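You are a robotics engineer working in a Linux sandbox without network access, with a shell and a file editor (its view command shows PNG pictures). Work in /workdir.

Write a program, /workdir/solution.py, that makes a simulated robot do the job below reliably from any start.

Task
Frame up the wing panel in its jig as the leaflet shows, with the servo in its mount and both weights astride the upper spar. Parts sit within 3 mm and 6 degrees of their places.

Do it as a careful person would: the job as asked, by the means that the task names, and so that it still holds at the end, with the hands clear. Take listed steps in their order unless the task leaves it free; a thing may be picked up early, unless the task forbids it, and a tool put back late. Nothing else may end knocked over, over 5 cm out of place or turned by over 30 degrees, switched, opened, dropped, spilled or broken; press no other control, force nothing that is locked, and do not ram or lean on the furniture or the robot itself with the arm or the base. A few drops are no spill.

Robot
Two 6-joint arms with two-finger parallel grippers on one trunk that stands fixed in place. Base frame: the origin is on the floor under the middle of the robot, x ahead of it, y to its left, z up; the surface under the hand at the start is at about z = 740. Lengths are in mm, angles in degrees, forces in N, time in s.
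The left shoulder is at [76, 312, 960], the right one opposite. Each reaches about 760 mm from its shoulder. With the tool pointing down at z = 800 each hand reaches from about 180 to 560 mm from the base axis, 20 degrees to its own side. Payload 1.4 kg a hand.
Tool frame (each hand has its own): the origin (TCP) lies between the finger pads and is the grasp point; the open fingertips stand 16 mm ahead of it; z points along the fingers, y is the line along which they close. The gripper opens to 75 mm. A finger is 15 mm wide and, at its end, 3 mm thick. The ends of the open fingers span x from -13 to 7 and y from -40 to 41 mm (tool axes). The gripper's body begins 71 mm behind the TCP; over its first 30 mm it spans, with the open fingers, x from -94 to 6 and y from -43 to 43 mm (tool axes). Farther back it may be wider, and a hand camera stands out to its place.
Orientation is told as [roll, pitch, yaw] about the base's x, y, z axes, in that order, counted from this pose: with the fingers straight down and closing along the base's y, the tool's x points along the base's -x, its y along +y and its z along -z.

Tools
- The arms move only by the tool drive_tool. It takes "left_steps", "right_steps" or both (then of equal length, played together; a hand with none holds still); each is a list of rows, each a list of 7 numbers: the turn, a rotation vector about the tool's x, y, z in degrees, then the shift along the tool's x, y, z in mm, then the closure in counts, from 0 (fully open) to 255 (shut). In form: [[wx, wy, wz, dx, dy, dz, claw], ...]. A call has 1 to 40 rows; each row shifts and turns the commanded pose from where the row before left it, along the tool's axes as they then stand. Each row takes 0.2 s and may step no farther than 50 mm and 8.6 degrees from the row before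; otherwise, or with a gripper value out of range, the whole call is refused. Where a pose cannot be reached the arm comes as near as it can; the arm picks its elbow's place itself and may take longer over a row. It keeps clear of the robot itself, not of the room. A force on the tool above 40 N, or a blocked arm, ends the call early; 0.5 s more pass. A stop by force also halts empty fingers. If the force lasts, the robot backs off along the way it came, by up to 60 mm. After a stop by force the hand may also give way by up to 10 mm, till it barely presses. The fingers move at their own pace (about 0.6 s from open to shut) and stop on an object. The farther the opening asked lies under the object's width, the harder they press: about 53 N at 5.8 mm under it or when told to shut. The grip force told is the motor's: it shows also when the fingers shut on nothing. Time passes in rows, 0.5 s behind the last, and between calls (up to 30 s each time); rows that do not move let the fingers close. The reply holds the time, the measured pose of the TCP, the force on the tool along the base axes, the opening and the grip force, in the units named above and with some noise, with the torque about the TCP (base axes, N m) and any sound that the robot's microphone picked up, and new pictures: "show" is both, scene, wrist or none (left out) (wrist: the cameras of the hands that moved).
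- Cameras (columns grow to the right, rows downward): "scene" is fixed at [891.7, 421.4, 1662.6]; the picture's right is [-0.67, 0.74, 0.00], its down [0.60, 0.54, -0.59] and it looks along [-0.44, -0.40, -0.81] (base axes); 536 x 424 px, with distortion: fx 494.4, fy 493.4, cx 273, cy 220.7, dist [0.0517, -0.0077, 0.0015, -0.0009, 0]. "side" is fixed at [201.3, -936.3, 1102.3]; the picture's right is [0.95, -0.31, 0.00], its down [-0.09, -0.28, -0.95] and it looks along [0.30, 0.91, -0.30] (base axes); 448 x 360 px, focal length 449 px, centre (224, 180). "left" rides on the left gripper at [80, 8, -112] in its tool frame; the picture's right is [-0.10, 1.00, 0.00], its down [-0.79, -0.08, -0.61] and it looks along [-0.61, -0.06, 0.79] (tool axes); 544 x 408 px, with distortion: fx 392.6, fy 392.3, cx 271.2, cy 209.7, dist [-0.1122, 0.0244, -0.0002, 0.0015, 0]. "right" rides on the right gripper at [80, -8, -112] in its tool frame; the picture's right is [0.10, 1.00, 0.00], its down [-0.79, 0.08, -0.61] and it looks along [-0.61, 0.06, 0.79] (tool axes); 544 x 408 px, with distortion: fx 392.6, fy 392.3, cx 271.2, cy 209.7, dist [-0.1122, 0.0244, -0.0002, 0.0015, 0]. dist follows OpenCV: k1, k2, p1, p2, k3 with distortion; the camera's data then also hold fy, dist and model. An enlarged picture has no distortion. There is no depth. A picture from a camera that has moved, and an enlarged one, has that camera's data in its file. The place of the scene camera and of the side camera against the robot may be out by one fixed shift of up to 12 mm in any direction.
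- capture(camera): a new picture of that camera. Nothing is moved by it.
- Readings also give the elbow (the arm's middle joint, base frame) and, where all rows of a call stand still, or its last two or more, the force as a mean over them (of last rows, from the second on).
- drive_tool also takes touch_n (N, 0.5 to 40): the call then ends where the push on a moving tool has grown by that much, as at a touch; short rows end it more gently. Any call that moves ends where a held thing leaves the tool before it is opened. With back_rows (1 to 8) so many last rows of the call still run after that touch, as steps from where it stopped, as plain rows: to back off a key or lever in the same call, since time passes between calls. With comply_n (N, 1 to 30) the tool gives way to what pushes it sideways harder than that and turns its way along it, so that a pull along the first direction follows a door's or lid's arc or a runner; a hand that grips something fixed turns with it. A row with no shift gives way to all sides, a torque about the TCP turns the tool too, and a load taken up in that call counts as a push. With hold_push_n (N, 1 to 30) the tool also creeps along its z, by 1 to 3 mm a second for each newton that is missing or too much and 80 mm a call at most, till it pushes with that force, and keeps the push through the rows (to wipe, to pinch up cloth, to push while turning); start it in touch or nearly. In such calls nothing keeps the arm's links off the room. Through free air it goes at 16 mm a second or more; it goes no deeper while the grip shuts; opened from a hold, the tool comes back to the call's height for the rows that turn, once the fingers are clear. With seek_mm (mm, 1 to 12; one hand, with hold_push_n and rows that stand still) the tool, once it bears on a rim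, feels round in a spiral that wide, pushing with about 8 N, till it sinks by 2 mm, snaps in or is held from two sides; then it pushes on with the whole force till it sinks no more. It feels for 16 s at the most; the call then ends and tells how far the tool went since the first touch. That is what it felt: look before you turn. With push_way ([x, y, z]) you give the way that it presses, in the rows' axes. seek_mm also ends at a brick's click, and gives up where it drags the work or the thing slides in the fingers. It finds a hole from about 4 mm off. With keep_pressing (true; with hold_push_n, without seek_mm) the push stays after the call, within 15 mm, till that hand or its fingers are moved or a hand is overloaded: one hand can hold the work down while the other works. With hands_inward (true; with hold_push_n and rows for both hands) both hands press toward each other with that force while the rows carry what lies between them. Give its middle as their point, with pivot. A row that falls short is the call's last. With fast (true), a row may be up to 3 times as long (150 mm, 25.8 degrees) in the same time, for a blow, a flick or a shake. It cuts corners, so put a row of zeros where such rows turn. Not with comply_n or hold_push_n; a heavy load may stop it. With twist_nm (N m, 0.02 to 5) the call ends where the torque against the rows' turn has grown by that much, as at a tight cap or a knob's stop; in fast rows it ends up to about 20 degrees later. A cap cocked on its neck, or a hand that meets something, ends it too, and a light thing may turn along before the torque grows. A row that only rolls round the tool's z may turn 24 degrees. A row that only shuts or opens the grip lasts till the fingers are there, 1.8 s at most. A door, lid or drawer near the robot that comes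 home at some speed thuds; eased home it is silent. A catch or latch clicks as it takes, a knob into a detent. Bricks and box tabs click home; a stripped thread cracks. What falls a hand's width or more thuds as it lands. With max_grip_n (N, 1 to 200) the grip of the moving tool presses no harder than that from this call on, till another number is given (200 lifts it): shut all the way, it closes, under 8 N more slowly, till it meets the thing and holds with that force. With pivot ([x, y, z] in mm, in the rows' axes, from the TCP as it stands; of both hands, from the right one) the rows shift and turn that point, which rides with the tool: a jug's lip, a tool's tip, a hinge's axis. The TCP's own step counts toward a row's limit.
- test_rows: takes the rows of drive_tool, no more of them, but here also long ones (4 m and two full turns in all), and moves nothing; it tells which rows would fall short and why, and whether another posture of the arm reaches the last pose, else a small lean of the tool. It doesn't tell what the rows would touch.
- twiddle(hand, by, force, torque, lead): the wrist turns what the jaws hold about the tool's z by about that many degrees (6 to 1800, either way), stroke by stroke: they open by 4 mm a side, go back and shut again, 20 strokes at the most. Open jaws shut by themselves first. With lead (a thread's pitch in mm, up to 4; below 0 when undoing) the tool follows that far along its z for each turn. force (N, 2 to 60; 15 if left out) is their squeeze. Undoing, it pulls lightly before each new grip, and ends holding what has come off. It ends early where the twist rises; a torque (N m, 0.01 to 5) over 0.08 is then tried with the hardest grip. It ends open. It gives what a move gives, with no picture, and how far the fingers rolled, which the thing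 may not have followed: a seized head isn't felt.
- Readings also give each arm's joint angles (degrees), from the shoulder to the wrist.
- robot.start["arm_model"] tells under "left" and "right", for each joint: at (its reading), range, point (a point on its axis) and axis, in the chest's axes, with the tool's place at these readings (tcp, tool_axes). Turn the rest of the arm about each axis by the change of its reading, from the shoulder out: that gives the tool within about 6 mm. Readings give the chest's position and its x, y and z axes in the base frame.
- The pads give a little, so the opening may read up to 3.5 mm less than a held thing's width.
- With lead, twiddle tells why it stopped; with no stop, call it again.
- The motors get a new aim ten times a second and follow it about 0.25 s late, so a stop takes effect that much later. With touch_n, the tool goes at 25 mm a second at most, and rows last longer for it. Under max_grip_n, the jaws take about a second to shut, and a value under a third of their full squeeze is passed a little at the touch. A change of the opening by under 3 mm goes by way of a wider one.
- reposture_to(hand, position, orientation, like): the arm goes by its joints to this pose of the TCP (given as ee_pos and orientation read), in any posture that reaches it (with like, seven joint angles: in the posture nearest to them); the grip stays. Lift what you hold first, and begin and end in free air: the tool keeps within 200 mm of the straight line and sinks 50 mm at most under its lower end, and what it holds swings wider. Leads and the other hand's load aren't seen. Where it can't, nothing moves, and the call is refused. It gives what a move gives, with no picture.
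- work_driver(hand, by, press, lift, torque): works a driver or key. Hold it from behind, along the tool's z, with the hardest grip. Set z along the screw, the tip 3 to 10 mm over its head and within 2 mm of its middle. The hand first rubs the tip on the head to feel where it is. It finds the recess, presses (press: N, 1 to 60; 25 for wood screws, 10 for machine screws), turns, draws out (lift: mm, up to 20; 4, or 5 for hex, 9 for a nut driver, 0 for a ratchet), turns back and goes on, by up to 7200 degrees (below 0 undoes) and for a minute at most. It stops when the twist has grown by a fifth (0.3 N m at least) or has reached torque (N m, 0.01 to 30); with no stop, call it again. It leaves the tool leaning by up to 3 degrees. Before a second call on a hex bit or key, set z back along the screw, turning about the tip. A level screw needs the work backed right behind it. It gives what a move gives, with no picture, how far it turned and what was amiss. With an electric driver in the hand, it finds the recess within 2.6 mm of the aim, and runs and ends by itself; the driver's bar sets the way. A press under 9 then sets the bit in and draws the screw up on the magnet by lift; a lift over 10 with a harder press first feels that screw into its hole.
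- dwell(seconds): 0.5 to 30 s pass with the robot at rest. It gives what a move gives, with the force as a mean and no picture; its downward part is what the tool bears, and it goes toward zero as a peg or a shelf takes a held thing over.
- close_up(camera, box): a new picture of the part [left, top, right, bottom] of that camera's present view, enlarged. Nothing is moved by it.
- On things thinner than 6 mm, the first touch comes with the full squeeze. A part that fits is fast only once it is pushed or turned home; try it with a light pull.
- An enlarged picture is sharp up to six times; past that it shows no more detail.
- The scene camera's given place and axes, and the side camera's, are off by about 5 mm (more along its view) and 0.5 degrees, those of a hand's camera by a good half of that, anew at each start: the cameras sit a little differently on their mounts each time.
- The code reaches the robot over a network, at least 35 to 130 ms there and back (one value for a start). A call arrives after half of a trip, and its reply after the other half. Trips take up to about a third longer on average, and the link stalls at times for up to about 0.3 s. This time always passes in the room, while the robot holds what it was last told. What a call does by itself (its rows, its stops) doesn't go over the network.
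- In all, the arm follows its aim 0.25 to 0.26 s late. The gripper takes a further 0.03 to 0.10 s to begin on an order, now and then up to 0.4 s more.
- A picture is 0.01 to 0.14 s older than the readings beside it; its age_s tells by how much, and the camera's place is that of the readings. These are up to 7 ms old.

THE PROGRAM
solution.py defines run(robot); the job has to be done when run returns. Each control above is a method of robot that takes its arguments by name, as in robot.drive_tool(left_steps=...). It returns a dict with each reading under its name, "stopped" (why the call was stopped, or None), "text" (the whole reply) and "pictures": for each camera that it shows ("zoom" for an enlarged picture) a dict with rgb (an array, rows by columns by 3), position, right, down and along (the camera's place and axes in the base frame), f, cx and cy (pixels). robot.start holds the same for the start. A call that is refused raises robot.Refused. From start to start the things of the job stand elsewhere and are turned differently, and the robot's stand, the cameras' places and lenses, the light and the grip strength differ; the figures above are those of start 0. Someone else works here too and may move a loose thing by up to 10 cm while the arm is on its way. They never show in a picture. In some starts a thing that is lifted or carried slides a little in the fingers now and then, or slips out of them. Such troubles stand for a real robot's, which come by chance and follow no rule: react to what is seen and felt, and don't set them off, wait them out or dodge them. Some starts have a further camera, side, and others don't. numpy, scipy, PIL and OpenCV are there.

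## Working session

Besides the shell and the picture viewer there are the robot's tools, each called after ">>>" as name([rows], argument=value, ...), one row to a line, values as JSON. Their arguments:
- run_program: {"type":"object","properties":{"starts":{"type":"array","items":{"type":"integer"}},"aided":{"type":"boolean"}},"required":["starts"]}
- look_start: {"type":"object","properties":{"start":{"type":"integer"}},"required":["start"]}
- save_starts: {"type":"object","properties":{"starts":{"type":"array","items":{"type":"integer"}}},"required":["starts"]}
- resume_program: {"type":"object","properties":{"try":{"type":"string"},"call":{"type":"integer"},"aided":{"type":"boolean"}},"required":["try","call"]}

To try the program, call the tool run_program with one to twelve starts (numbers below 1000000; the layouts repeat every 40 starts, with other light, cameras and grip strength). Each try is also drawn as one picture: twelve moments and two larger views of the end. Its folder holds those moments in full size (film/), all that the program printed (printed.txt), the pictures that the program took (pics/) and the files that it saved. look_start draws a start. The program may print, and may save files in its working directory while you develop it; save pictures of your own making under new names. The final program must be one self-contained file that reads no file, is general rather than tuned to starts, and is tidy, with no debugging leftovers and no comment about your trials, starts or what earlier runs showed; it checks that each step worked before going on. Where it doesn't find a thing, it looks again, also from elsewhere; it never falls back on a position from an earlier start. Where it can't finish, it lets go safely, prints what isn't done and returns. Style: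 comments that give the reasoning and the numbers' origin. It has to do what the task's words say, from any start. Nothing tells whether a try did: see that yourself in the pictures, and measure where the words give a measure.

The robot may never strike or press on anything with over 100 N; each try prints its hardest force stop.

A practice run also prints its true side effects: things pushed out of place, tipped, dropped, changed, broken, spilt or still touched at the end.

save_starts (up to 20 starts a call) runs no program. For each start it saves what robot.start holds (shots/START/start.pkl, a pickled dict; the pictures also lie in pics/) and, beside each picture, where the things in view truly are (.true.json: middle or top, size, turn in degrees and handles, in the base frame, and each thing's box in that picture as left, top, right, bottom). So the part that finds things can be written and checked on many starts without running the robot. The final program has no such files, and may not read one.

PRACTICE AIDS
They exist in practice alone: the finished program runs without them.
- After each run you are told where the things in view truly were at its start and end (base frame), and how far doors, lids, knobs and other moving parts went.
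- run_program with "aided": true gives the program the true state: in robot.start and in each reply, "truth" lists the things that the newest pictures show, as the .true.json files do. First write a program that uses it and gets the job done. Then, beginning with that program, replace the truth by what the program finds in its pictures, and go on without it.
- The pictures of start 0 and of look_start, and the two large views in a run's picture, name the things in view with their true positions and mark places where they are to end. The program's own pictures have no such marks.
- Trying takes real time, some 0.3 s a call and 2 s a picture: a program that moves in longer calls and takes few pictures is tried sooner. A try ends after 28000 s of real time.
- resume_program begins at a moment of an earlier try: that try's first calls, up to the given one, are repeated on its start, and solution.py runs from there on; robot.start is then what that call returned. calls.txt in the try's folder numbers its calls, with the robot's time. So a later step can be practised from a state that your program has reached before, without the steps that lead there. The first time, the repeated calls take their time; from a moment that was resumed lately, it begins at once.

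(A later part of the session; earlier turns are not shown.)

```bash
cd /workdir; cat src/30_models.py src/35_kinds.py
```

```text
# ======================================================================================
# Models, measured from close-ups.  The jig's frame has its origin on the plate under the
# middle of the fifth rib, x along the chord toward the trailing edge, y toward the root.
# Each part is drawn as it lies in the finished panel, with its origin on its underside.
# ======================================================================================

SLOTS = 152 - 38. * np.arange(9)         # y of the nine ribs, from the root
SPAR_X, CARBON_X = -25., (-55., 32.)
MAT_Z, TABLE_Z = -14., -26.
TABLE_X, TABLE_Y = (-240., 175.), (-680., 640.)      # up to the leaflet, and to the wall at the root end
RACK_X, RACK_SLOTS = 35., 201 + 28. * np.arange(9)     # the rack for ribs, on the mat beyond the root
LANE_X, LANE_Z, LANES = -35., -2., (-222., -259., -296., -333., -370., -414.)      # the rack for strips
HALF_SPAN, FENCE_TOP = 156., 26.


def clip(middle, inner, height):
    """The outlines of a clip's two jaws; their chamfers take a part that is up to 1.6 mm off."""
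    jaw = (inner, 0), (inner + 5, 0), (inner + 5, height), (inner + 1.2, height), (inner, height - 2.5)
    return [[(middle + s * across, z) for across, z in jaw] for s in (-1, 1)]


def rib_clips(y, paint):
    return [prism(jaw, 0, x - 6, x + 6, paint) for jaw in clip(y, 2.4, 7.6) for x in (-43, 55)]


def jig_solid():
    """The jig and the two racks that are fixed beside it."""
    pieces = [box((-102, 122), (-175, 175), (MAT_Z, 0), 'plate'), box((-90, 110), (164.7, 172), (0, .1), 'red')]
    pieces += [jaw for y in SLOTS for jaw in rib_clips(y, 'blue')]
    pieces += [prism(jaw, 1, y - 6, y + 6, 'blue') for jaw in clip(SPAR_X, 4.4, 5.5) for y in (133, -95)]
    for s in (-1, 1):
        pieces += [box(x, (95 * s - 12, 95 * s + 12), (0, 6), 'blue') for x in ((-93.8, -87.8), (101.8, 107.8))]
        fence = (156.8, 0), (164.7, 0), (164.7, FENCE_TOP), (158.9, FENCE_TOP), (156.8, 19)
        pieces.append(prism([(s * y, z) for y, z in fence], 0, -90, 110, 'spruce'))
        pieces.append(box((LANE_X + 100 * s - 6, LANE_X + 100 * s + 6), (-434, -205), (MAT_Z, LANE_Z), 'spruce'))
    pieces += [moved(jaw, at(RACK_X, 0, MAT_Z)) for y in RACK_SLOTS for jaw in rib_clips(y, 'spruce')]
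    return union(pieces)


def mat_solid():
    mat = box((-200, 130), (-440, 450), (TABLE_Z, MAT_Z), 'brown')
    mat.paints[1] = PAINT['mat']
    return mat


RIB_TOP = np.array([(-75, 12.8), (-67, 18.7), (-58.4, 21.7), (-51.6, 24.3), (-40, 27.1), (-29.4, 27.6),
                    (-20.6, 27.6), (-5, 27), (15, 23.7), (28.6, 20.4), (35.4, 18.8), (75, 7.8)])
NOTCH_FLOORS = {CARBON_X[0]: 17.2, SPAR_X: 20., CARBON_X[1]: 13.7}
RECESS_X, RECESS_FLOOR = 5., 18.         # the orange ribs' seat for the mount


def rib_height(x):
    return np.interp(x, *RIB_TOP.T)


def rib_solid(paint):
    """Every notch is 0.8 mm wider than what goes into it."""
    cuts = [(x, 4.4 if x == SPAR_X else 3.4, floor) for x, floor in NOTCH_FLOORS.items()]
    cuts += [(RECESS_X, 16.4, RECESS_FLOOR)] * (paint == 'orange')
    pieces = [[(x, z)] for x, z in RIB_TOP if all(abs(x - middle) > half + .1 for middle, half, _ in cuts)]
    for middle, half, floor in cuts:
        a, b = middle - half, middle + half
        pieces.append([(a, rib_height(a)), (a, floor), (b, floor), (b, rib_height(b))])
    under = [(75, 0), (SPAR_X + 4.4, 0), (SPAR_X + 4.4, 8.3), (SPAR_X - 4.4, 8.3), (SPAR_X - 4.4, 0), (-75, 0)]
    return prism(sum(sorted(pieces), []) + under, 1, -2, 2, paint)


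def strip(outline, paint):
    return prism(outline, 1, -HALF_SPAN, HALF_SPAN, paint)


def mount_solid():
    """A flange 32 x 42 x 3 on a body 32 x 33 x 8, with a hole 12.8 x 23.8."""
    side = [(-16.5, 0), (16.5, 0), (16.5, 8), (21, 8), (21, 11), (-21, 11), (-21, 8), (-16.5, 8)]
    end = [(11.9, 0), (16.5, 0), (16.5, 8), (21, 8), (21, 11), (11.9, 11)]
    return union([prism(side, 0, *x, 'red') for x in ((-16, -6.4), (6.4, 16))]
                 + [prism([(s * y, z) for y, z in end], 0, -6.4, 6.4, 'red') for s in (-1, 1)])


def servo_solid():
    """Body, two tabs, the label, and the hub toward -y with its white horn."""
    hub = [(5.5 * np.cos(a), 5.5 * np.sin(a) - 5.7) for a in np.arange(12) * 30 * DEG]
    return union([box((-6, 6), (-11.5, 11.5), (0, 22.3), 'black'), prism(hub, 2, 22.3, 25.5, 'black'),
                  box((-2, 2), (-8.1, 7.1), (25.5, 26.8), 'white'),
                  box((-6.05, -6), (-9.2, 9.2), (4, 10), 'spruce')]
                 + [box((-6, 6), y, (15.3, 16.8), 'black') for y in ((-16, -11.5), (11.5, 16))])


def weight_solid():
    outline = (-18, 0), (-5, 0), (-5, 10), (5, 10), (5, 0), (18, 0), (18, 26), (-18, 26)
    return prism(outline, 1, -13, 13, 'brass')


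def fingers_solid(opening, paint='robot'):
    """The two fingers in the tool's frame: z, x from and to, and thickness, from the tip back."""
    rings = (16, -8, 5, 2.9), (-15.5, -29.5, 8.5, 6.1), (-57, -47, 9, 23)
    return union([loft([[(x, s * (opening / 2 + y), z) for x, y in ((b, 0), (b, t), (a, .8 * t), (a, 0))]
                        for z, a, b, t in rings], paint) for s in (-1, 1)])


JIG, MAT = jig_solid(), mat_solid()
CLIPS = np.array([(x, y + s, 5) for y in SLOTS for x in (-43, 55) for s in (-5, 5)]
                 + [(SPAR_X + s, y, 4) for y in (133, -95) for s in (-7, 7)]
                 + [(x, y, 4) for x in (-91, 105) for y in (-95, 95)])      # middles of the blue pieces
CHEST_FRONT, CHEST_TOP = 155., 893.      # the plate that bears the shoulders, in the base frame
CHEST = box((-100, CHEST_FRONT + 15), (-465, 465), (825, CHEST_TOP + 5), 'robot')
WRIST = union([box((-50, 12), (-72, 72), (-100, -56), 'robot'), box((-94, -50), (-45, 45), (-100, -71), 'robot'),
               box((-80, -8), (-36, 36), (-270, -100), 'robot')])
FINGERTIP = at(-1.5, 0, 16)              # the middle of the fingers' ends in the tool's frame
FINGER_POINTS = fingers_solid(1e-3).edge_points(1.5)
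BODY_POINTS = union([WRIST, box((70, 106), (-22, 22), (-141, -105), 'robot')]).edge_points(25)     # with the camera
HAND_OUTLINE = np.vstack([fingers_solid(40).corners, BODY_POINTS])


# ======================================================================================
# The kinds of parts: how each may be gripped, and how it may lie.
# ======================================================================================

class Grasp:
    """The tool's pose in a part's frame, the width between the pads, and how second-rate it is."""

    def __init__(self, tool, width, cost):
        self.tool, self.width, self.cost = tool, width, cost

    def fits(self, opening):
        """The pads give, so the opening may read up to 3.5 mm too little."""
        return max(self.width - 4, 2) < opening < self.width + 2


def pinches(point, axis, width, cost, leans=range(-45, 46, 15), beyond=0.):
    """Grasps that close on a point along one of the part's axes, with the fingertips so far beyond it."""
    across = at(*point) @ dict(x=at(yaw=90), y=at(), z=at(roll=90))[axis]
    return [Grasp(across @ at(yaw=flip) @ at(pitch=lean) @ pose(TOOL_DOWN) @ at(z=beyond) @ inv(FINGERTIP),
                  width, cost + (min(abs(lean), 45) / 30) ** 2 * .6) for flip in (0, 180) for lean in leans]


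class Kind:
    """hue: the name of its colour test.  reversible: it fits either way round.  kg: what the arm has to bear."""

    def __init__(self, name, solid, hue, grasps, reversible=False, kg=0., rounding=0., gloss=0.):
        self.name, self.solid, self.hue, self.reversible, self.kg = name, solid, hue, reversible, kg
        self.grasps, solid.rounding, solid.gloss = sorted(grasps, key=lambda grasp: grasp.cost), rounding, gloss
        low, high = solid.corners.min(0), solid.corners.max(0)
        self.size, self.middle = high - low, (high + low) / 2
        self.corners = box(*zip(low, high), 'unknown').corners
        self.outline, self.surface = box(*zip(low, high), 'unknown').edge_points(20), solid.edge_points(self.size.max() / 150 + 1)
        self.guided = self.corners[:4]     # the points that meet the guides

    def differ(self, A, B, mm, degrees):
        """Whether two poses of such a part are further apart than this."""
        return (np.linalg.norm(apply(A, self.middle) - apply(B, self.middle)) > mm
                or min(gap(A @ at(yaw=yaw), B)[1] for yaw in {0, 180 * self.reversible}) > degrees)


class Rib(Kind):
    LYING = spread([2.5, .2, .5], [1.5, .5, .2])     # its play in a pair of clips
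    SEATED = spread([2, .1, .3], [.5, .3, .15])      # and over the lower spar
    ASKEW = spread([6, 3, 2], [3, 2, 3])             # how far off it may be if it has not gone in
    GUESSED, GUESSES = spread(5, 4), 10              # how far off a guess from its outline is, and how many to try
    WEIGHTS = 1., .7                                 # how much a miss in x and y matters as it goes in
    SWING = 1.5                                      # degrees that move its far end across its guide
    RESTS = at(), at(roll=90), at(roll=-90)
    SKEW = .2                                        # degrees by which it may lie askew between the pads

    def __init__(self, paint):
        # Held ahead of its middle, the nose is in the camera's view.  Beside a fence the grip must be shallow.
        grasps = [grasp for x, far in ((-28, 0), (-12, .3)) for z in (14, 17, 20, 23)
                  for grasp in pinches((x, 0, z), 'y', 4, far + ((z - 14) / 7) ** 2, range(-45, 16, 15))]
        super().__init__(paint + ' rib', rib_solid(paint), 'wood', grasps)
        self.guided = np.array([(-43., 0, 0), (55, 0, 0)])


class Strip(Kind):
    LYING = spread([.1, .5, .5], [1.5, 1.5, .3])
    SEATED = spread([.05, .5, .15], [.5, .6, .2])
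    ASKEW = spread([1.2, 6, 1], 3)
    GUESSED, GUESSES = spread([.5, 2, 1.5], [3, 8, 1]), 6
    WEIGHTS = 1., .8
    SWING = .7
    RESTS = at(),
    SKEW = .5

    def __init__(self, name, outline, paint, shoulder, reversible=False):
        """shoulder: the height under which the pads must get on both sides, or the strip is squeezed out."""
        width, grasps = np.ptp(np.array(outline)[:, 0]), []
        for y, low, lean in product((-95, -57, -19, 19, 57, 95), (-4.5, -2, .1, 1.2, 3), range(-45, 46, 15)):
            z = low + 6.5 * abs(np.sin(lean * DEG))      # low is the height of the fingers' lower corner
            bite = shoulder - (low + z) / 2
            if bite > 1:                   # the fingers go down between two ribs
                grasps += pinches((0, y, z), 'x', width, (y / 65) ** 2 + 5 / bite ** 2 + .15 * (z + 2), [lean])
        super().__init__(name, prism(outline, 1, -HALF_SPAN, HALF_SPAN, paint), 'dark' if paint == 'black' else 'wood',
                         grasps, reversible)


class Block(Kind):
    LYING = spread(1.5, 1.)
    SEATED = spread([.7, .7, 2], [.7, 1.2, .3])
    ASKEW = spread(6, 3.5)
    GUESSED, GUESSES = spread(6, 1.5), 10
    WEIGHTS = 1., 1.
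    SWING = 3.
    RESTS = at(), at(pitch=90), at(pitch=-90), at(roll=90), at(roll=-90), at(roll=180)
    SKEW = 1.


def block_pinches(width, axis, points, beyonds):
    """Grasps from all round at (point, cost) pairs and (depth, cost) pairs; those in between serve in tight spots."""
    return [grasp for (point, cost), (beyond, more), odd in product(points, beyonds, (0, 1))
            for grasp in pinches(point, axis, width, cost + more + odd, range(5 * odd - 180, 180, 10), beyond)]


BALSA_RIB, BROWN_RIB, ORANGE_RIB = Rib('balsa'), Rib('brown'), Rib('orange')
SPRUCE_SPAR = Strip('spruce spar', [(-4, 0), (4, 0), (4, 8), (-4, 8)], 'spruce', 8, reversible=True)
CARBON_SPAR = Strip('carbon spar', [(-3, 0), (3, 0), (3, 6), (-3, 6)], 'black', 6, reversible=True)
LEADING_EDGE = Strip('leading edge', [(-4, 0), (6, 0), (6, 12.6), (0, 10.2), (-4, 7.2), (-6, 3.5)], 'balsa', 3.5)
TRAILING_EDGE = Strip('trailing edge', [(-13, 0), (13, 0), (13, 1.8), (-13, 7.8)], 'balsa', 1.8)
# Grasps off the middle, and those from top to bottom, serve for a part that leans on the mat's edge or has fallen over.
MOUNT = Block('mount', mount_solid(), 'red', reversible=True, gloss=.45, grasps=(
    block_pinches(32, 'x', [((0, 0, 7), 0), ((0, -10, 7), 1.5), ((0, 10, 7), 1.5)], [(4, 0), (1, .7)])
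    + block_pinches(42, 'y', [((0, 0, 9.5), 1), ((-9, 0, 9.5), 2.5), ((9, 0, 9.5), 2.5)], [(4, 0)])))
# In its mount the servo can only be held above its tabs.
SERVO = Block('servo', servo_solid(), 'dark', rounding=.3, gloss=.45, grasps=(
    [grasp for beyond, cost in ((9, 0), (3, .5), (1.5, 1.5)) for grasp in pinches((0, 0, 20), 'x', 12, cost, beyond=beyond)]
    + block_pinches(12, 'x', [((0, 0, 12), .5)], [(3, 0)])
    + block_pinches(32, 'y', [((0, 0, 16), 1), ((-4, 0, 16), 2), ((4, 0, 16), 2)], [(3.5, 0), (1.5, 3)])
    + block_pinches(26.8, 'z', [((0, -2, 13.4), 3)], [(2, 0)])))
WEIGHT = Block('weight', weight_solid(), 'brass', reversible=True, kg=.19, rounding=.25, gloss=.45, grasps=(
    block_pinches(36, 'x', [((0, 0, 15), 0)], [(3, 0), (-3, 1.5)])
    + block_pinches(26, 'y', [((0, 0, 18), .3), ((-8, 0, 18), 2), ((8, 0, 18), 2)], [(4, 0)])
    + block_pinches(26, 'z', [((-11, 0, 13), 3), ((11, 0, 13), 3)], [(3, 0), (-3, 1.5)])))
KIT = {BALSA_RIB: 5, BROWN_RIB: 2, ORANGE_RIB: 2, SPRUCE_SPAR: 2, CARBON_SPAR: 2, LEADING_EDGE: 1, TRAILING_EDGE: 1,
       MOUNT: 1, SERVO: 1, WEIGHT: 2}
```

```bash
cd /workdir; cat src/40_chain.py src/50_arm.py
```

```text
# ======================================================================================
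# Kinematics, and a filter that learns where the hands truly are from pictures of the jig.
# ======================================================================================

JOINTS = [0, 1, 3, 4, 5, 6]              # the readings' third entry is no joint


class Chain:
    """An arm's kinematics in the base frame, from robot.start['arm_model']; angles in degrees."""

    MASSES = np.array([1.5, 1., .5, .4, .7])      # kg, upper arm to gripper; only ratios matter

    def __init__(self, model, chest):
        self.zero = np.array(model['at'])[JOINTS]
        self.low, self.high = np.array(model['range'])[JOINTS].T
        self.points = np.array(model['point'])[JOINTS] + chest
        self.axes = np.array(model['axis'])[JOINTS]
        self.axes /= np.linalg.norm(self.axes, axis=1, keepdims=True)
        self.tool = pose(Rotation.from_matrix(np.array(model['tool_axes']).T).as_matrix(), model['tcp'] + chest)

    def forward(self, q):
        """The tool's pose, and a point on and the direction of each joint's axis."""
        R, p = np.eye(3), np.zeros(3)
        points, axes = np.zeros((6, 3)), np.zeros((6, 3))
        for i, (point, axis) in enumerate(zip(self.points, self.axes)):
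            points[i], axes[i] = R @ point + p, R @ axis
            R = R @ turn(axis * (q[i] - self.zero[i]) * DEG)
            p = points[i] - R @ point
        return pose(R, p) @ self.tool, points, axes

    def pose(self, q):
        return self.forward(q)[0]

    def jacobian(self, q):
        """The tool's pose and its twist (in its own frame) per degree of each joint."""
        T, points, axes = self.forward(q)
        R = T[:3, :3]
        return T, np.vstack([(axes @ R).T, (np.cross(axes, T[:3, 3] - points) @ R).T]) * DEG

    def torques(self, q):
        """Gravity's torque on each joint in N m; the joints give way in proportion to it."""
        T, points, axes = self.forward(q)
        middles = np.vstack([(points[1:4] + points[2:5]) / 2, points[5], apply(T, (-44, 0, -95))])
        torques = np.zeros(6)
        for j in range(1, 5):
            moment = self.MASSES[j - 1:] @ (middles[j - 1:] - points[j])
            torques[j] = (axes[j, 1] * moment[0] - axes[j, 0] * moment[1]) * 9.81e-3
        return torques

    def guess(self, T):
        """An elbow-up posture that faces the pose, to start the solver from."""
        q = np.array([self.zero[0], 30., 85., 60., 90., 0.])
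        wrist = apply(T, (-44, 0, -165)) - self.points[0]
        now = self.points[3] - self.points[0]
        q[0] += self.axes[0, 2] * np.degrees(np.arctan2(wrist[1], wrist[0]) - np.arctan2(now[1], now[0]))
        left = self.pose(q)[:3, :3].T @ T[:3, :3]
        sense = (self.tool[:3, :3].T @ self.axes[5])[2]
        q[5] = np.sign(sense) * np.degrees(np.arctan2(left[1, 0] - left[0, 1], left[0, 0] + left[1, 1]))
        return q

    def solve(self, T, q=None):
        """The joints that come nearest to a pose, and how far off (mm) that leaves the tool."""
        q = self.guess(T) if q is None else np.array(q, float)
        lever = np.array([200., 200., 200., 1., 1., 1.])
        for _ in range(25):
            now, J = self.jacobian(q)
            miss, J = to_twist(inv(now) @ T) * lever, J * lever[:, None]
            if np.linalg.norm(miss) < .005:
                break
            step = np.linalg.solve(J.T @ J + .002 * np.eye(6), J.T @ miss)
            q = np.clip(q + step * min(1, 20 / max(abs(step).max(), 1e-9)), self.low, self.high)
            q[2] = max(q[2], 18)           # the elbow is straight at 14 degrees
        return q, np.linalg.norm(miss)

    def ease(self, q):
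        """Degrees left to the nearest joint limit or to a nearly straight elbow."""
        return min((q - self.low).min(), (self.high - q).min(), (q[2] - 28) / 2)


class Calibration:
    """Kalman filter for the jig's place and each arm's errors.

    true joint = reading + offset + flex * gravity torque + slack.  Slack stands for play and
    whatever else the model lacks: it is forgotten as the joints move on.  The camera sits on
    the hand with an error of its own.
    """

    OFFSET, FLEX, SLACK, MOUNT = (np.arange(6) + 6 * k for k in range(4))
    SLACK_DEGREES = np.array([.15, .15, .2, .2, .12, .12])

    def __init__(self):
        self.jig = at(470, -85, 766)       # in the base frame; the search begins in the middle of the arms' reach
        self.first = {'left': 6, 'right': 30}
        # Sizes of the errors: from the robot's description; flex in degrees per N m, as fitted.
        arm = np.r_[1.5, 1.5, 2., 2., 2., 2.5, 1e-3, .1, .15, .4, .6, 1e-3, self.SLACK_DEGREES,
                    [.35 * DEG] * 3, [2.] * 3]
        self.cov = np.diag(np.r_[.05 * DEG, .05 * DEG, 3 * DEG, 50, 60, 2, arm, arm] ** 2)
        self.state = np.zeros(54)
        for first in self.first.values():
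            self.state[first + self.FLEX] = 0, .05, .4, .45, .8, 0

    def part(self, side, which):
        return self.state[self.first[side] + which]

    def true_joints(self, side, chain, q):
        return (q + self.part(side, self.OFFSET) + self.part(side, self.SLACK)
                + self.part(side, self.FLEX) * chain.torques(q))

    def drift(self, side, travel):
        """Lets the slack fade after the joints have moved by so many degrees."""
        i = self.first[side] + self.SLACK
        keep = np.exp(-travel / 25 - .25 * min(travel, 1.))
        self.state[i] *= keep
        self.cov[i] *= keep
        self.cov[:, i] *= keep
        self.cov[i, i] += (1 - keep ** 2) * self.SLACK_DEGREES ** 2

    def camera(self, side, chain, mount, q):
        """The camera's pose in the jig's frame, and its twist per unit of the state."""
        tool, J = chain.jacobian(self.true_joints(side, chain, q))
        mount = mount @ from_twist(self.part(side, self.MOUNT))
        T, J = inv(self.jig) @ tool @ mount, adjoint(inv(mount)) @ J
        H, first = np.zeros((6, 54)), self.first[side]
        H[:, :6] = -adjoint(inv(T))
        H[:, first + self.OFFSET] = H[:, first + self.SLACK] = J
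        H[:, first + self.FLEX] = J * chain.torques(q)
        H[:, first + self.MOUNT] = np.eye(6)
        return T, H

    def update(self, H, miss, information):
        """Takes in a measured twist; its information matrix may be singular."""
        gain = self.cov @ H.T @ np.linalg.solve(np.eye(6) + information @ H @ self.cov @ H.T, information)
        self.state += gain @ miss
        self.cov -= gain @ H @ self.cov
        self.cov = (self.cov + self.cov.T) / 2
        self.jig = self.jig @ from_twist(self.state[:6])
        self.state[:6] = 0


# ======================================================================================
# Moving.  Friction acts joint by joint, so the arms are steered in joint space.
# ======================================================================================

SAFE_Z = 60.                             # 15 mm over the tallest thing in the finished panel


class Trouble(Exception):
    """A step did not go as planned."""


class Missing(Trouble):
    """A step cannot be done, so trying again is no use."""


class Unreachable(Trouble):
    """A pose is out of reach; nothing has moved."""


class Arm:
    """One arm.  Poses given to it are true poses of the tool in the jig's frame."""

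    LAG = np.array([.12, .5, .25, .25, .2, .12])   # degrees by which friction makes a joint trail its aim
    STIFFNESS = np.array([80., 80., 80., 10., 10., 10.]) * DEG      # N m a degree, from pressing on the bench

    def __init__(self, robot, side, calibration):
        start = robot.start
        self.robot, self.side, self.calibration = robot, side, calibration
        self.sign = 1 if side == 'left' else -1      # of y on this arm's side
        self.chain = Chain(start['arm_model'][side], np.array([0., 0., start['chest position'][2]]).round())
        self.q = np.array(start[side + '_joint angles'])[JOINTS]
        self.aim = self.note(start)        # the commanded pose, from which the next row steps
        self.aimed = self.q.copy()
        self.leads = np.array([-self.LAG, self.LAG])      # of the aim over each joint, falling and rising
        self.lens = start['pictures'][side]
        self.mount = inv(self.aim) @ View(self.lens).told
        self.claw, self.load, self.move, self.parked = 0, None, None, False

    def note(self, reply):
        read = at(*reply[self.side + '_ee_pos'], *reply[self.side + '_orientation']) @ pose(TOOL_DOWN)
        q = self.chain.solve(read, np.array(reply[self.side + '_joint angles'])[JOINTS])[0]
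        self.calibration.drift(self.side, abs(q - self.q).max())
        self.q, self.opening = q, reply[self.side + '_gripper_width']
        return read

    def tool(self, q=None):
        q = self.calibration.true_joints(self.side, self.chain, self.q if q is None else q)
        return inv(self.calibration.jig) @ self.chain.pose(q)

    def camera_mount(self):
        return self.mount @ from_twist(self.calibration.part(self.side, Calibration.MOUNT))

    def joints_for(self, T, near=None):
        """The readings at which the tool truly has this pose, or None if it is out of reach."""
        q, miss = self.chain.solve(self.calibration.jig @ T, near)
        if miss > .2:
            return None
        reading = q
        for _ in range(2):
            reading = reading + q - self.calibration.true_joints(self.side, self.chain, reading)
        return reading

    def ease(self, T):
        """Degrees to spare at this pose; below zero if it is out of reach, or by the wall or the parked arm."""
        place = apply(self.calibration.jig, T[:3, 3])
        barred = (np.linalg.norm(place - self.chain.points[1]) > 740 or apply(T, BODY_POINTS)[:, 1].max() > TABLE_Y[1] - 15
                  or T[1, 3] * self.sign < -250)
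        q = None if barred else self.joints_for(T)
        return -9. if q is None else self.chain.ease(q)

    def headroom(self, T, floor=SAFE_Z, load=None):
        """By how much the hand and its load pass over the floor, the robot's chest and the leaflet."""
        points = apply(T, HAND_OUTLINE if load is None else np.vstack([HAND_OUTLINE, load]))
        in_base = apply(self.calibration.jig, points)
        over_chest = np.where(in_base[:, 0] < CHEST_FRONT + 12, in_base[:, 2] - CHEST_TOP - 15, 1e3)
        over_leaflet = np.where(abs(points[:, 1]) < 250, points[:, 2] - TABLE_Z - 2.4 * (points[:, 0] - 185), 1e3)
        return min(points[:, 2].min() - floor, over_chest.min(), over_leaflet.min())

    def raised(self, T):
        """The pose, lifted as far as it needs for travelling with the present load."""
        load = None if self.load is None else apply(self.load.T, self.load.kind.outline)
        return shifted(T, UP * max(0, -self.headroom(T, load=load)))

    def play(self, aims, claw=None, **options):
        """Drives through joint aims, one row each; claw: one count, or one for each aim."""
        self.parked, rows = False, []
        for q, self.claw in zip(aims, np.broadcast_to(self.claw if claw is None else claw, len(aims))):
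            T = self.chain.pose(q)
            distance, angle = gap(self.aim, T)
            for left in range(int(max(distance / 48, angle / 8)) + 1, 0, -1):      # a row's limits
                step = to_twist(inv(self.aim) @ T) / left
                turn_by, shift = (step[:3] / DEG).round(2), step[3:].round(1)      # the robot takes no finer steps
                self.aim = self.aim @ pose(turn(turn_by * DEG), shift)
                rows.append([*turn_by.tolist(), *shift.tolist(), int(self.claw)])
        self.aimed = np.array(aims[-1])
        for first in range(0, len(rows), 40):
            reply = self.robot.drive_tool(**{self.side + '_steps': rows[first:first + 40]}, **options)
            read = self.note(reply)
            if reply['stopped'] or first + 40 >= len(rows) and gap(read, self.aim)[0] > 35:
                # The rest was not played: the command now stands about where the tool is.
                self.aim, self.aimed = read, self.q.copy()
                raise Trouble(f'the {self.side} arm stopped short: {reply["stopped"]}')

    def strain(self, q, force):
        """Degrees by which the aims must lie beyond the joints to bear the load and push with a force (N).

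        The wrist is far softer than the arm, so merely aiming deeper would also push sideways.
        """
        T, J = self.chain.jacobian(q)
        force = force + UP * 9.81 * (self.load.kind.kg if self.load else 0)
        return force @ T[:3, :3] @ (J[3:] - cross_matrix(FINGERTIP[:3, 3]) @ J[:3]) / DEG / 1e3 / self.STIFFNESS

    def follow(self, path, claw=None, free=True, forces=None):
        """Plays a path with each joint's aim led by its friction lag; in free air it learns these leads."""
        aims, where, turned = [], self.q.copy(), self.q.copy()
        lead, sense = np.clip(self.aimed - self.q - self.strain(self.q, 0), *self.leads), np.zeros(6)
        for q, force in zip(path, np.zeros(len(path)) if forces is None else forces):
            moves = abs(q - where) > .05
            turned = np.where(moves & (np.sign(q - where) != sense), where, turned)
            sense, where = np.where(moves, np.sign(q - where), sense), np.where(moves, q, where)
            lead = np.choose(sense.astype(int) + 1, (self.leads[0], lead, self.leads[1]))
            aims.append(where + lead + self.strain(q, force))
        self.play(aims, claw)
        if free:                           # a stop scatters by 0.15 degrees, so each one counts for a fifth
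            miss = np.clip(where - self.q, -.5, .5) * (abs(where - turned) > .3)
            self.leads += miss * np.where(np.array([[-1], [1]]) == sense, .2, .07)
            self.leads.sort(0)

    def line(self, start, T, pace):
        """Joints from the start joints along a straight line to a pose; pace: mm a row."""
        A, path = self.tool(start), [start]
        twist, rows = to_twist(inv(A) @ T), int(gap(A, T)[0] / pace) + 1
        for share in np.arange(1, rows + 1) / rows:
            path.append(self.joints_for(A @ from_twist(twist * share), path[-1]))
            if path[-1] is None:
                raise Unreachable(f'the {self.side} arm cannot reach {T[:3, 3].round()}')
        return path[1:]

    def crossing(self, start, goal, pace):
        """Joints for the way between two raised postures.

        The tool turns as the joints do, which keeps them in range.  Its point goes in a straight
        line, under an arch where the hand or its load needs one.
        """
        A, B = self.tool(start), self.tool(goal)
        distance, angle = gap(A, B)
        rows = int(np.ceil(max(distance / pace, max(angle, abs(goal - start).max()) / 5) * 1.5 + .5))
        shares = .5 - .5 * np.cos(np.pi * np.arange(1, rows) / rows)
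        joints = [start + (goal - start) * share for share in shares]
        poses = [pose(self.tool(q)[:3, :3], A[:3, 3] + (B - A)[:3, 3] * share) for q, share in zip(joints, shares)]
        lifts = [self.raised(T)[2, 3] - T[2, 3] for T in poses]
        arch = [max(lift - 15 * abs(i - k) for k, lift in enumerate(lifts)) for i in range(len(lifts))]
        on_line = [self.joints_for(shifted(T, UP * lift), q) for T, lift, q in zip(poses, arch, joints)]
        return [q if found is None else found for q, found in zip(joints, on_line)] + [goal]

    def travel(self, T, opening=None):
        """Straight up, across, and straight down to the pose."""
        top = self.joints_for(self.raised(T))
        if top is None:
            raise Unreachable(f'the {self.side} arm cannot reach {T[:3, 3].round()}')
        here = self.tool()
        lift = self.raised(here)[2, 3] - here[2, 3]
        path = self.line(self.q, shifted(here, min(lift, 12) * UP), 3)      # gently out of a clip or from between parts
        path += self.line(path[-1], self.raised(here), 12) if lift > 12 else []
        clear = len(path)                  # the fingers change their opening only from here on
        path += self.crossing(path[-1], top, 40 if self.load is None else 30)
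        path += self.line(top, shifted(T, 4 * UP), 10) if self.raised(T)[2, 3] > T[2, 3] + 4 else []
        path += self.line(path[-1], T, 2.1)
        self.follow(path, [self.claw] * clear + [self.claw_for(opening)] * (len(path) - clear))

    def slide(self, T, pace=3., opening=None, free=True):
        """A short, straight and slow move."""
        self.follow(self.line(self.q, T, pace), self.claw_for(opening), free)

    def back_off(self):
        self.follow(self.route([shifted(self.tool(), 15 * UP), shifted(self.tool(), 30 * UP)], 4))

    def route(self, poses, pace):
        """Joints along straight lines through poses."""
        path = [self.q]
        for T in poses:
            path += self.line(path[-1], T, pace)
        return path[1:]

    def claw_for(self, opening):
        """The gripper's counts for an opening, as measured; None keeps it as it is."""
        if opening is None:
            return self.claw
        return int(round(np.interp(opening, (0, 12.3, 28, 51.1, 75), (255, 215, 160, 80, 0))))

    def rest(self, claw, **options):
        """Moves the fingers only.  With each aim in the middle of its friction band, the hand does not creep."""
        self.play([self.q + self.leads.mean(0)] * 3, claw, **options)

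    def grip(self):
        """25 N holds a weight ten times over and spares the balsa."""
        try:
            self.rest(255, max_grip_n=25)
        except Trouble:                    # the first touch on a thin part is hard, and may stop the fingers
            self.rest(255, max_grip_n=25)

    def release(self, opening):
        self.load = None
        self.rest(self.claw_for(opening))
        if self.opening > opening + 2:     # the fingers swing wide at first, and may have shut on a clip
            self.rest(self.claw_for(self.opening + 6))

    def park(self):
        """Out of the other arm's way, with the camera looking between the open fingers at the jig from the side."""
        if not self.parked:
            self.travel(at(-150, 400 * self.sign, 170, 0, -40, -43 * self.sign) @ pose(TOOL_DOWN),
                        75 if self.load is None else None)
            self.parked = True
```

```bash
cd /workdir; cat src/60_cell.py
```

```text
# ======================================================================================
# The work cell: what lies where, and looking at it with the hands' cameras.
# ======================================================================================

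class Thing:
    """A part.  Its pose T is in the jig's frame, in the tool's while a hand holds it, and None while it is lost."""

    def __init__(self, kind, T=None):
        self.kind, self.T = kind, T
        self.holder, self.placed, self.last_seen, self.hints, self.sought = None, False, None, [], False

    def where(self):
        return self.T if self.holder is None else self.holder.tool() @ self.T

    def middle(self):
        return apply(self.where(), self.kind.middle)

    def square(self):
        """The pads square a held part up and centre it; it can only slide and turn between them."""
        nominal = self.holder.move.grasp.tool @ FINGERTIP
        slid = to_twist(inv(nominal) @ inv(self.T) @ FINGERTIP) * (0, 1, 0, 1, 0, 1)
        self.T = FINGERTIP @ inv(nominal @ from_twist(slid))

    def lose(self, *hints):
        """Forgets the pose; hints are poses in which the part may well be found."""
        self.last_seen, self.hints = self.middle(), list(hints)
        if self.holder is not None:
            self.holder.load = None
        self.T, self.holder, self.placed, self.sought = None, None, False, False


class Shot:
    """A hand camera's picture, with the camera's pose in the jig's frame and that pose's covariance."""

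    def __init__(self, arm, zoom=1., toward=(0., 0.)):
        height, width = arm.lens['rgb'].shape[:2]
        half = np.array([width, height]) / 2 / zoom
        middle = np.clip(np.array(toward) * arm.lens['f'] + (arm.lens['cx'], arm.lens['cy']),
                         half, (width, height) - half)
        frame = np.r_[middle - half, middle + half].round().astype(int).tolist()
        self.arm, self.view = arm, View(arm.robot.close_up(camera=arm.side, box=frame)['pictures']['zoom'])
        arm.q = arm.chain.solve(self.view.told @ inv(arm.mount), arm.q)[0]
        self.refresh()

    def refresh(self):
        calibration = self.arm.calibration
        self.T, self.H = calibration.camera(self.arm.side, self.arm.chain, self.arm.mount, self.arm.q)
        self.cov = self.H @ calibration.cov @ self.H.T

    def pixels(self, points):
        return self.view.project(apply(inv(self.T), points))

    def ground(self, pixels, z):
        """Where the rays through pixels meet the level z."""
        rays = self.view.rays(pixels) @ self.T[:3, :3].T
        return self.T[:3, 3] + rays * (z - self.T[2, 3]) / np.minimum(rays[..., 2:], -.05)


class Relief:
    """The height of solids round a point, as drawn from far above at two pixels a millimetre."""

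    def __init__(self, things, middle):
        far = 1e5
        view = View(dict(rgb=np.zeros((720, 720, 3)), f=2 * far, cx=360, cy=360, position=(*middle[:2], far),
                         right=(1, 0, 0), down=(0, -1, 0), along=(0, 0, -1)))
        nearness = Drawing(view, [(solid, inv(view.told) @ T) for solid, T in things], -UP).nearness
        self.middle = np.array(middle[:2])
        self.grown = {0: np.maximum(far - 1 / np.maximum(nearness, .5 / far), TABLE_Z).astype(np.float32)}

    def under(self, points, margin=0.):
        """The greatest height within the margin round each point; with a negative margin, the least."""
        if margin not in self.grown:
            size = int(4 * abs(margin)) + 1
            self.grown[margin] = (cv2.dilate if margin > 0 else cv2.erode)(self.grown[0], np.ones((size, size)))
        cells = np.clip((points[..., :2] - self.middle) * (2, -2) + 360.5, 0, 719).astype(int)
        return self.grown[margin][cells[..., 1], cells[..., 0]]

    def clearance(self, points, margin=0.):
        return (points[..., 2] - self.under(points, margin)).min(-1)

    def settled(self, kind, T):
        """A part's pose after it has been rocked, by 3 mm at its ends at most, to where it lies lowest."""
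        def dropped(P):
            return shifted(P, -UP * self.clearance(apply(P, kind.surface), -1))

        middle, corners = apply(T, kind.middle), apply(T, kind.corners)
        axes = np.array([long_axis(corners), np.cross(UP, long_axis(corners))])
        per_mm = axes / np.maximum(np.ptp(corners @ axes[::-1].T, axis=0) / 2, 18)[:, None]
        for step in 1.2, .9, .5, .25, .15:
            T = min((swung(T, middle, way @ per_mm * step) for way in product((0, -1, 1), repeat=2)),
                    key=lambda P: apply(dropped(P), kind.middle)[2])
        return dropped(T)

    def slides(self, points, ray):
        """The shifts along a downward ray that lay points on the relief, shortest first.

        There are two where it is unsure whether the points meet a step or pass it.
        """
        shifts = np.arange(-80, 80, .25)[:, None] * ray / np.linalg.norm(ray)
        on, past = (np.argmax(np.r_[self.clearance(points + shifts[:-1, None], margin) <= 0, True]) for margin in (-1, -6))
        return sorted(shifts[[on, past] if past > on + 24 else [on]], key=np.linalg.norm)


def floored(information, degrees, mm):
    """Information that claims no more than this accuracy."""
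    return np.linalg.solve(np.eye(6) + information @ spread(degrees, mm), information)


def likelier(plain, other):
    """Of two sightings the plainer one, unless the other explains clearly more."""
    return other if other.merit() > plain.merit() + 8 + .05 * plain.count else plain


class Cell:
    def __init__(self, robot):
        self.calibration = Calibration()
        self.arms = self.left, self.right = [Arm(robot, side, self.calibration) for side in ('left', 'right')]
        self.things = []

    def other(self, arm):
        return self.left if arm is self.right else self.right

    def take_turn(self, arm):
        """The arms work one at a time, and the idle one looks on."""
        if not self.other(arm).parked:
            self.other(arm).park()
            self.look(self.other(arm), 1.8, (0, 0, 0))      # its close-ups need a good first guess
        return arm

    def lying(self, without=None):
        return [(t.kind.solid, t.T) for t in self.things if t.T is not None and not t.holder and t is not without]

    def relief(self, middle, without=None):
        return Relief([(JIG, np.eye(4)), (MAT, np.eye(4))] + self.lying(without), middle)

    def depth(self, thing, T):
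        """How far a part at some pose lies under the tops of other things."""
        return -self.relief(apply(T, thing.kind.middle), thing).clearance(apply(T, thing.kind.surface), -2)

    def backdrop(self, shot, without=None, camera=None):
        """All that is known to be about, but for one thing or the jig, as the camera sees it."""
        into = inv(shot.T if camera is None else camera)
        bench = [(MAT, np.eye(4)), (CHEST, inv(self.calibration.jig))] + [(JIG, np.eye(4))] * (without is not JIG)
        things = [(solid, into @ T) for solid, T in bench + self.lying(without)]
        for arm in self.arms:
            tool = inv(shot.T) @ arm.tool()
            things += [(fingers_solid(arm.opening), tool), (WRIST, tool)]
            if arm.load is not None and arm.load is not without:
                things.append((arm.load.kind.solid, tool @ arm.load.T))
        return Drawing(shot.view, things, into[:3, 2])

    def learn_from_jig(self, shot):
        """Corrects the calibration by what the picture shows of the jig; False if it shows too little."""
        seen, view = inv(shot.T), shot.view
        cov = carried(shot.T, shot.cov) + spread(.03, .15)
        best = Sighting(seen, cov)
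        if np.trace(shot.cov[3:, 3:]) < 12 ** 2:
            best = track(self.backdrop(shot, JIG), JIG, seen, 2 * cov)
        if not best.good(.6, 60):          # too far out for the edges: begin with the blue clips
            red, blue, light = view.hues()
            spots = np.array([patch.mean(0) for patch in blobs((blue - red > .55) & (light > 25), 6)])
            if len(spots) >= 6:
                for T in match_spots(view, spots, CLIPS, seen, 1.5 * cov + carried(shot.T, spread(1, 2))):
                    other = track(self.backdrop(shot, JIG, inv(T)), JIG, T, spread(.7, 1.5))
                    best = max(best, other, key=Sighting.merit) if best.count else other
        if not best.good(.6, 60):
            return False
        information = floored(best.information, .03, .1)
        back = adjoint(inv(best.T))
        self.calibration.update(shot.H, to_twist(seen @ inv(best.T)), back.T @ information @ back)
        shot.refresh()
        return True

    def learn_from_fingers(self, arm):
        """Finds the open fingers in the hand's own camera, which tells how that camera sits on the hand."""
        shot, seen = Shot(arm, 2., (0, .08)), inv(arm.camera_mount())
        backdrop = Drawing(shot.view, [(WRIST, seen)], shot.T[2, :3])
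        best = track(backdrop, fingers_solid(arm.opening, 'black'), seen, spread(.5, 2.5))
        if best.good(.6, 80):
            H, back = np.zeros_like(shot.H), adjoint(inv(best.T))
            H[:, self.calibration.first[arm.side] + Calibration.MOUNT] = np.eye(6)
            self.calibration.update(H, to_twist(seen @ inv(best.T)), back.T @ floored(best.information, 1, .2) @ back)
        return best.good(.6, 80)

    def look(self, arm, zoom=1., toward=None):
        """A picture, enlarged toward a point of the jig's frame if one is given."""
        if toward is not None:
            toward = apply(inv(arm.tool() @ arm.camera_mount()), toward)
        shot = Shot(arm, zoom, (0., 0.) if toward is None else toward[:2] / toward[2])
        shot.sees_jig = self.learn_from_jig(shot)
        if not shot.sees_jig and zoom > 1 and self.look(arm).sees_jig:      # the whole view may show it
            shot.sees_jig = True
            shot.refresh()
        if not shot.sees_jig:              # away from the postures it has learnt, the calibration is 2 to 4 mm out
            shot.cov = shot.cov + spread(.5, 1.5)
        return shot

    def vantage(self, point, distance, yaws, lean=-10):
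        """An arm, and a pose from which its camera has the point above the fingers; earlier yaws are preferred."""
        options = [(abs(pitch - lean) / 20 + rank / 2 + arm.parked, arm, yaw, pitch) for arm in self.arms
                   for rank, yaw in enumerate(yaws) for pitch in range(-40, 41, 10)]
        for _, arm, yaw, pitch in sorted(options, key=lambda option: option[0]):
            spot = apply(arm.mount, distance * np.array([0, -.26, .965]))
            T = at(*point, yaw=yaw) @ at(pitch=pitch) @ pose(TOOL_DOWN) @ at(*-spot)
            eye, target = apply(self.calibration.jig, [(T @ arm.mount)[:3, 3], point])
            past_chest = np.interp(CHEST_TOP, (target[2], eye[2]), (target[0], eye[0])) > CHEST_FRONT + 25
            if past_chest and arm.headroom(T) > -10 and arm.ease(T) > 4:
                return arm, T
        raise Unreachable(f'no hand can look at {np.round(point)}')

    def look_at(self, point, distance, zoom=1., yaws=(0, 30, -30, 60, -60, 90, -90), lean=-10):
        arm, T = self.vantage(point, distance, yaws, lean)
        self.take_turn(arm).travel(T, 0)
        return self.look(arm, zoom, point)

    def look_over(self, thing, again=False):
        """A close look at a lying part, from a side that shows its length; again: from another side."""
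        if isinstance(thing.kind, Strip):
            across = (heading(thing.T) + 90) % 180 - 90
            return self.look_at(thing.middle(), 275, 1, across + np.array([0, 15, -15, 180]), -25 if again else -10)
        side = 1 if (thing.middle()[1] > 0) != again else -1
        return self.look_at(thing.middle(), 230, 1.4, side * np.array([35, 20, -35, 50, -20]))

    def sight(self, shot, backdrop, kind, T, cov):
        """Tracks a part expected at T in the jig's frame, allowing for the camera's own uncertainty."""
        seen = inv(shot.T) @ T
        sighting = track(backdrop, kind.solid, seen, cov + carried(inv(seen), shot.cov))
        sighting.T = shot.T @ sighting.T
        return sighting

    def rests(self, shot, thing, T):
        """A picture tells a small part's distance poorly, so it is slid along the line of sight until it rests."""
        middle = apply(T, thing.kind.middle)
        slides = self.relief(middle, thing).slides(apply(T, thing.kind.surface), middle - shot.T[:3, 3])
        return [shifted(T, slide) for slide in slides]

    def settle(self, shot, thing, T):
        """The nearest pose in which a part that seems to be at T is at rest.  Ribs stand only in their clips."""
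        T = self.rests(shot, thing, T)[0]
        return T if isinstance(thing.kind, Rib) else self.relief(apply(T, thing.kind.middle), thing).settled(thing.kind, T)

    def locate(self, shot, thing, share=.5):
        """Updates a lying part's pose; False if it isn't seen about where it was."""
        kind, backdrop = thing.kind, self.backdrop(shot, thing)
        if isinstance(kind, Block):        # it may have been pushed about, but it cannot hover
            resting = self.relief(thing.middle(), thing).settled(kind, thing.T)
            pushed = carried(inv(resting) @ at(*thing.middle()), spread([4, 4, 6], [3.5, 3.5, 1]))
            sighting = likelier(*(self.sight(shot, backdrop, kind, resting, cov) for cov in (kind.LYING, pushed)))
        else:
            # A rib seen edge-on tells little of its height, so it is taken to stand as it did if that fits.
            sighting = self.sight(shot, backdrop, kind, thing.T, kind.LYING)
            if not sighting.good(share):
                sighting = likelier(sighting, self.sight(shot, backdrop, kind, thing.T, kind.ASKEW))
        if sighting.good(share):
            thing.T = sighting.T
            if isinstance(kind, Block) and shot.sees_jig:
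                rested = self.rests(shot, thing, thing.T)[0]
                thing.T = rested if gap(rested, thing.T)[0] < 5 else thing.T
        return sighting.good(share)

    def locate_at(self, shot, thing, place):
        """Likewise for a part that should be in a place, but may have stayed on its guides."""
        kind, backdrop = thing.kind, self.backdrop(shot, thing)
        sighting = likelier(self.sight(shot, backdrop, kind, place.T, kind.SEATED),
                            self.sight(shot, backdrop, kind, thing.T, kind.ASKEW))
        if sighting.good(.6, 40):
            thing.T = self.settle(shot, thing, sighting.T) if isinstance(kind, Block) and not place.guided else sighting.T
        return sighting.good(.6, 40)

    def look_on(self, arm, thing):
        """The idle hand's picture of a part, enlarged as far as leaves a margin round it."""
        onlooker = self.other(arm)
        eye, middle = (onlooker.tool() @ onlooker.camera_mount())[:3, 3], thing.middle()
        sideways = np.cross(UP, middle - eye) / np.linalg.norm((middle - eye)[:2])
        width = np.ptp(apply(thing.where(), thing.kind.corners) @ sideways)
        return self.look(onlooker, np.clip(1.38 * np.linalg.norm(middle - eye) / max(width + 110, 190), 1.5, 5), middle)

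    def sight_load(self, shot, thing, covs, told):
        """Fits the held part; covs and told (what to keep of the correction) are twists about the fingertips."""
        T, tips = thing.where(), thing.holder.tool() @ FINGERTIP
        backdrop = self.backdrop(shot, thing)
        sighting, *wider = [track(backdrop, thing.kind.solid, inv(shot.T) @ T, carried(inv(T) @ tips, cov)) for cov in covs]
        for other in wider:                # it cannot have slid into something solid
            if likelier(sighting, other) is other and self.depth(thing, shot.T @ other.T) < 2.5:
                sighting = other
        if sighting.good(.5, 15):
            slip = to_twist(inv(tips) @ shot.T @ sighting.T @ inv(T) @ tips) * told
            thing.T = FINGERTIP @ from_twist(slip) @ inv(FINGERTIP) @ thing.T
        return sighting.good(.5, 15)

    def watch_load(self, arm, from_side=True):
        """Updates the pose of the hand and of the part in it.

        The hand's own camera looks along the pads, so it tells how the part lies across them.
        How the part has slid between them shows only from the side.
        """
        thing, across = arm.load, np.array([1, 0, 1, 0, 1, 0])
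        thing.square()
        skew = spread([thing.kind.SKEW, 2, thing.kind.SKEW], [1.5, .5, 1.5])
        seen = self.sight_load(self.look(arm), thing, [skew], across)
        if from_side:
            slides = [spread([.1, degrees, .1], [mm, .15, mm]) for degrees, mm in ((1.5, 1.2), (8, 5))]
            seen |= self.sight_load(self.look_on(arm, thing), thing, slides, 1 - across)
            if not seen:
                raise Trouble(f'the {thing.kind.name} is not seen in the fingers')

    def find_jig(self):
        """Both hands look at the jig from a few sides, which gives its place and the errors of their joints."""
        calibration = self.calibration
        self.left.park()
        for x, y in (340, -110), (380, -20), (300, -200), (420, -150), (280, 30):
            self.right.travel(inv(calibration.jig) @ at(x, y, 960) @ pose(TOOL_DOWN), 36)
            if self.look(self.right).sees_jig:
                break
        else:
            raise Trouble('the jig was not found')
        for arm, looks in ((self.right, ((-60, -30, 80, 0), (-30, -50, 80, 70), (-90, -90, 130, -20))),
                           (self.left, ((-100, 150, 120, -15), (-70, 150, 90, -70), (-90, 120, 80, 10)))):
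            seen, knows_fingers = 0, False
            for x, y, z, yaw in looks:
                if seen < 2 or not knows_fingers:
                    self.take_turn(arm).travel(at(x, y, z, 0, -15, yaw) @ pose(TOOL_DOWN), 36)
                    knows_fingers = knows_fingers or self.learn_from_fingers(arm)
                    seen += self.look(arm).sees_jig
            if not seen or not knows_fingers:
                raise Trouble(f'the {arm.side} camera could not be matched to the jig and the fingers')
```

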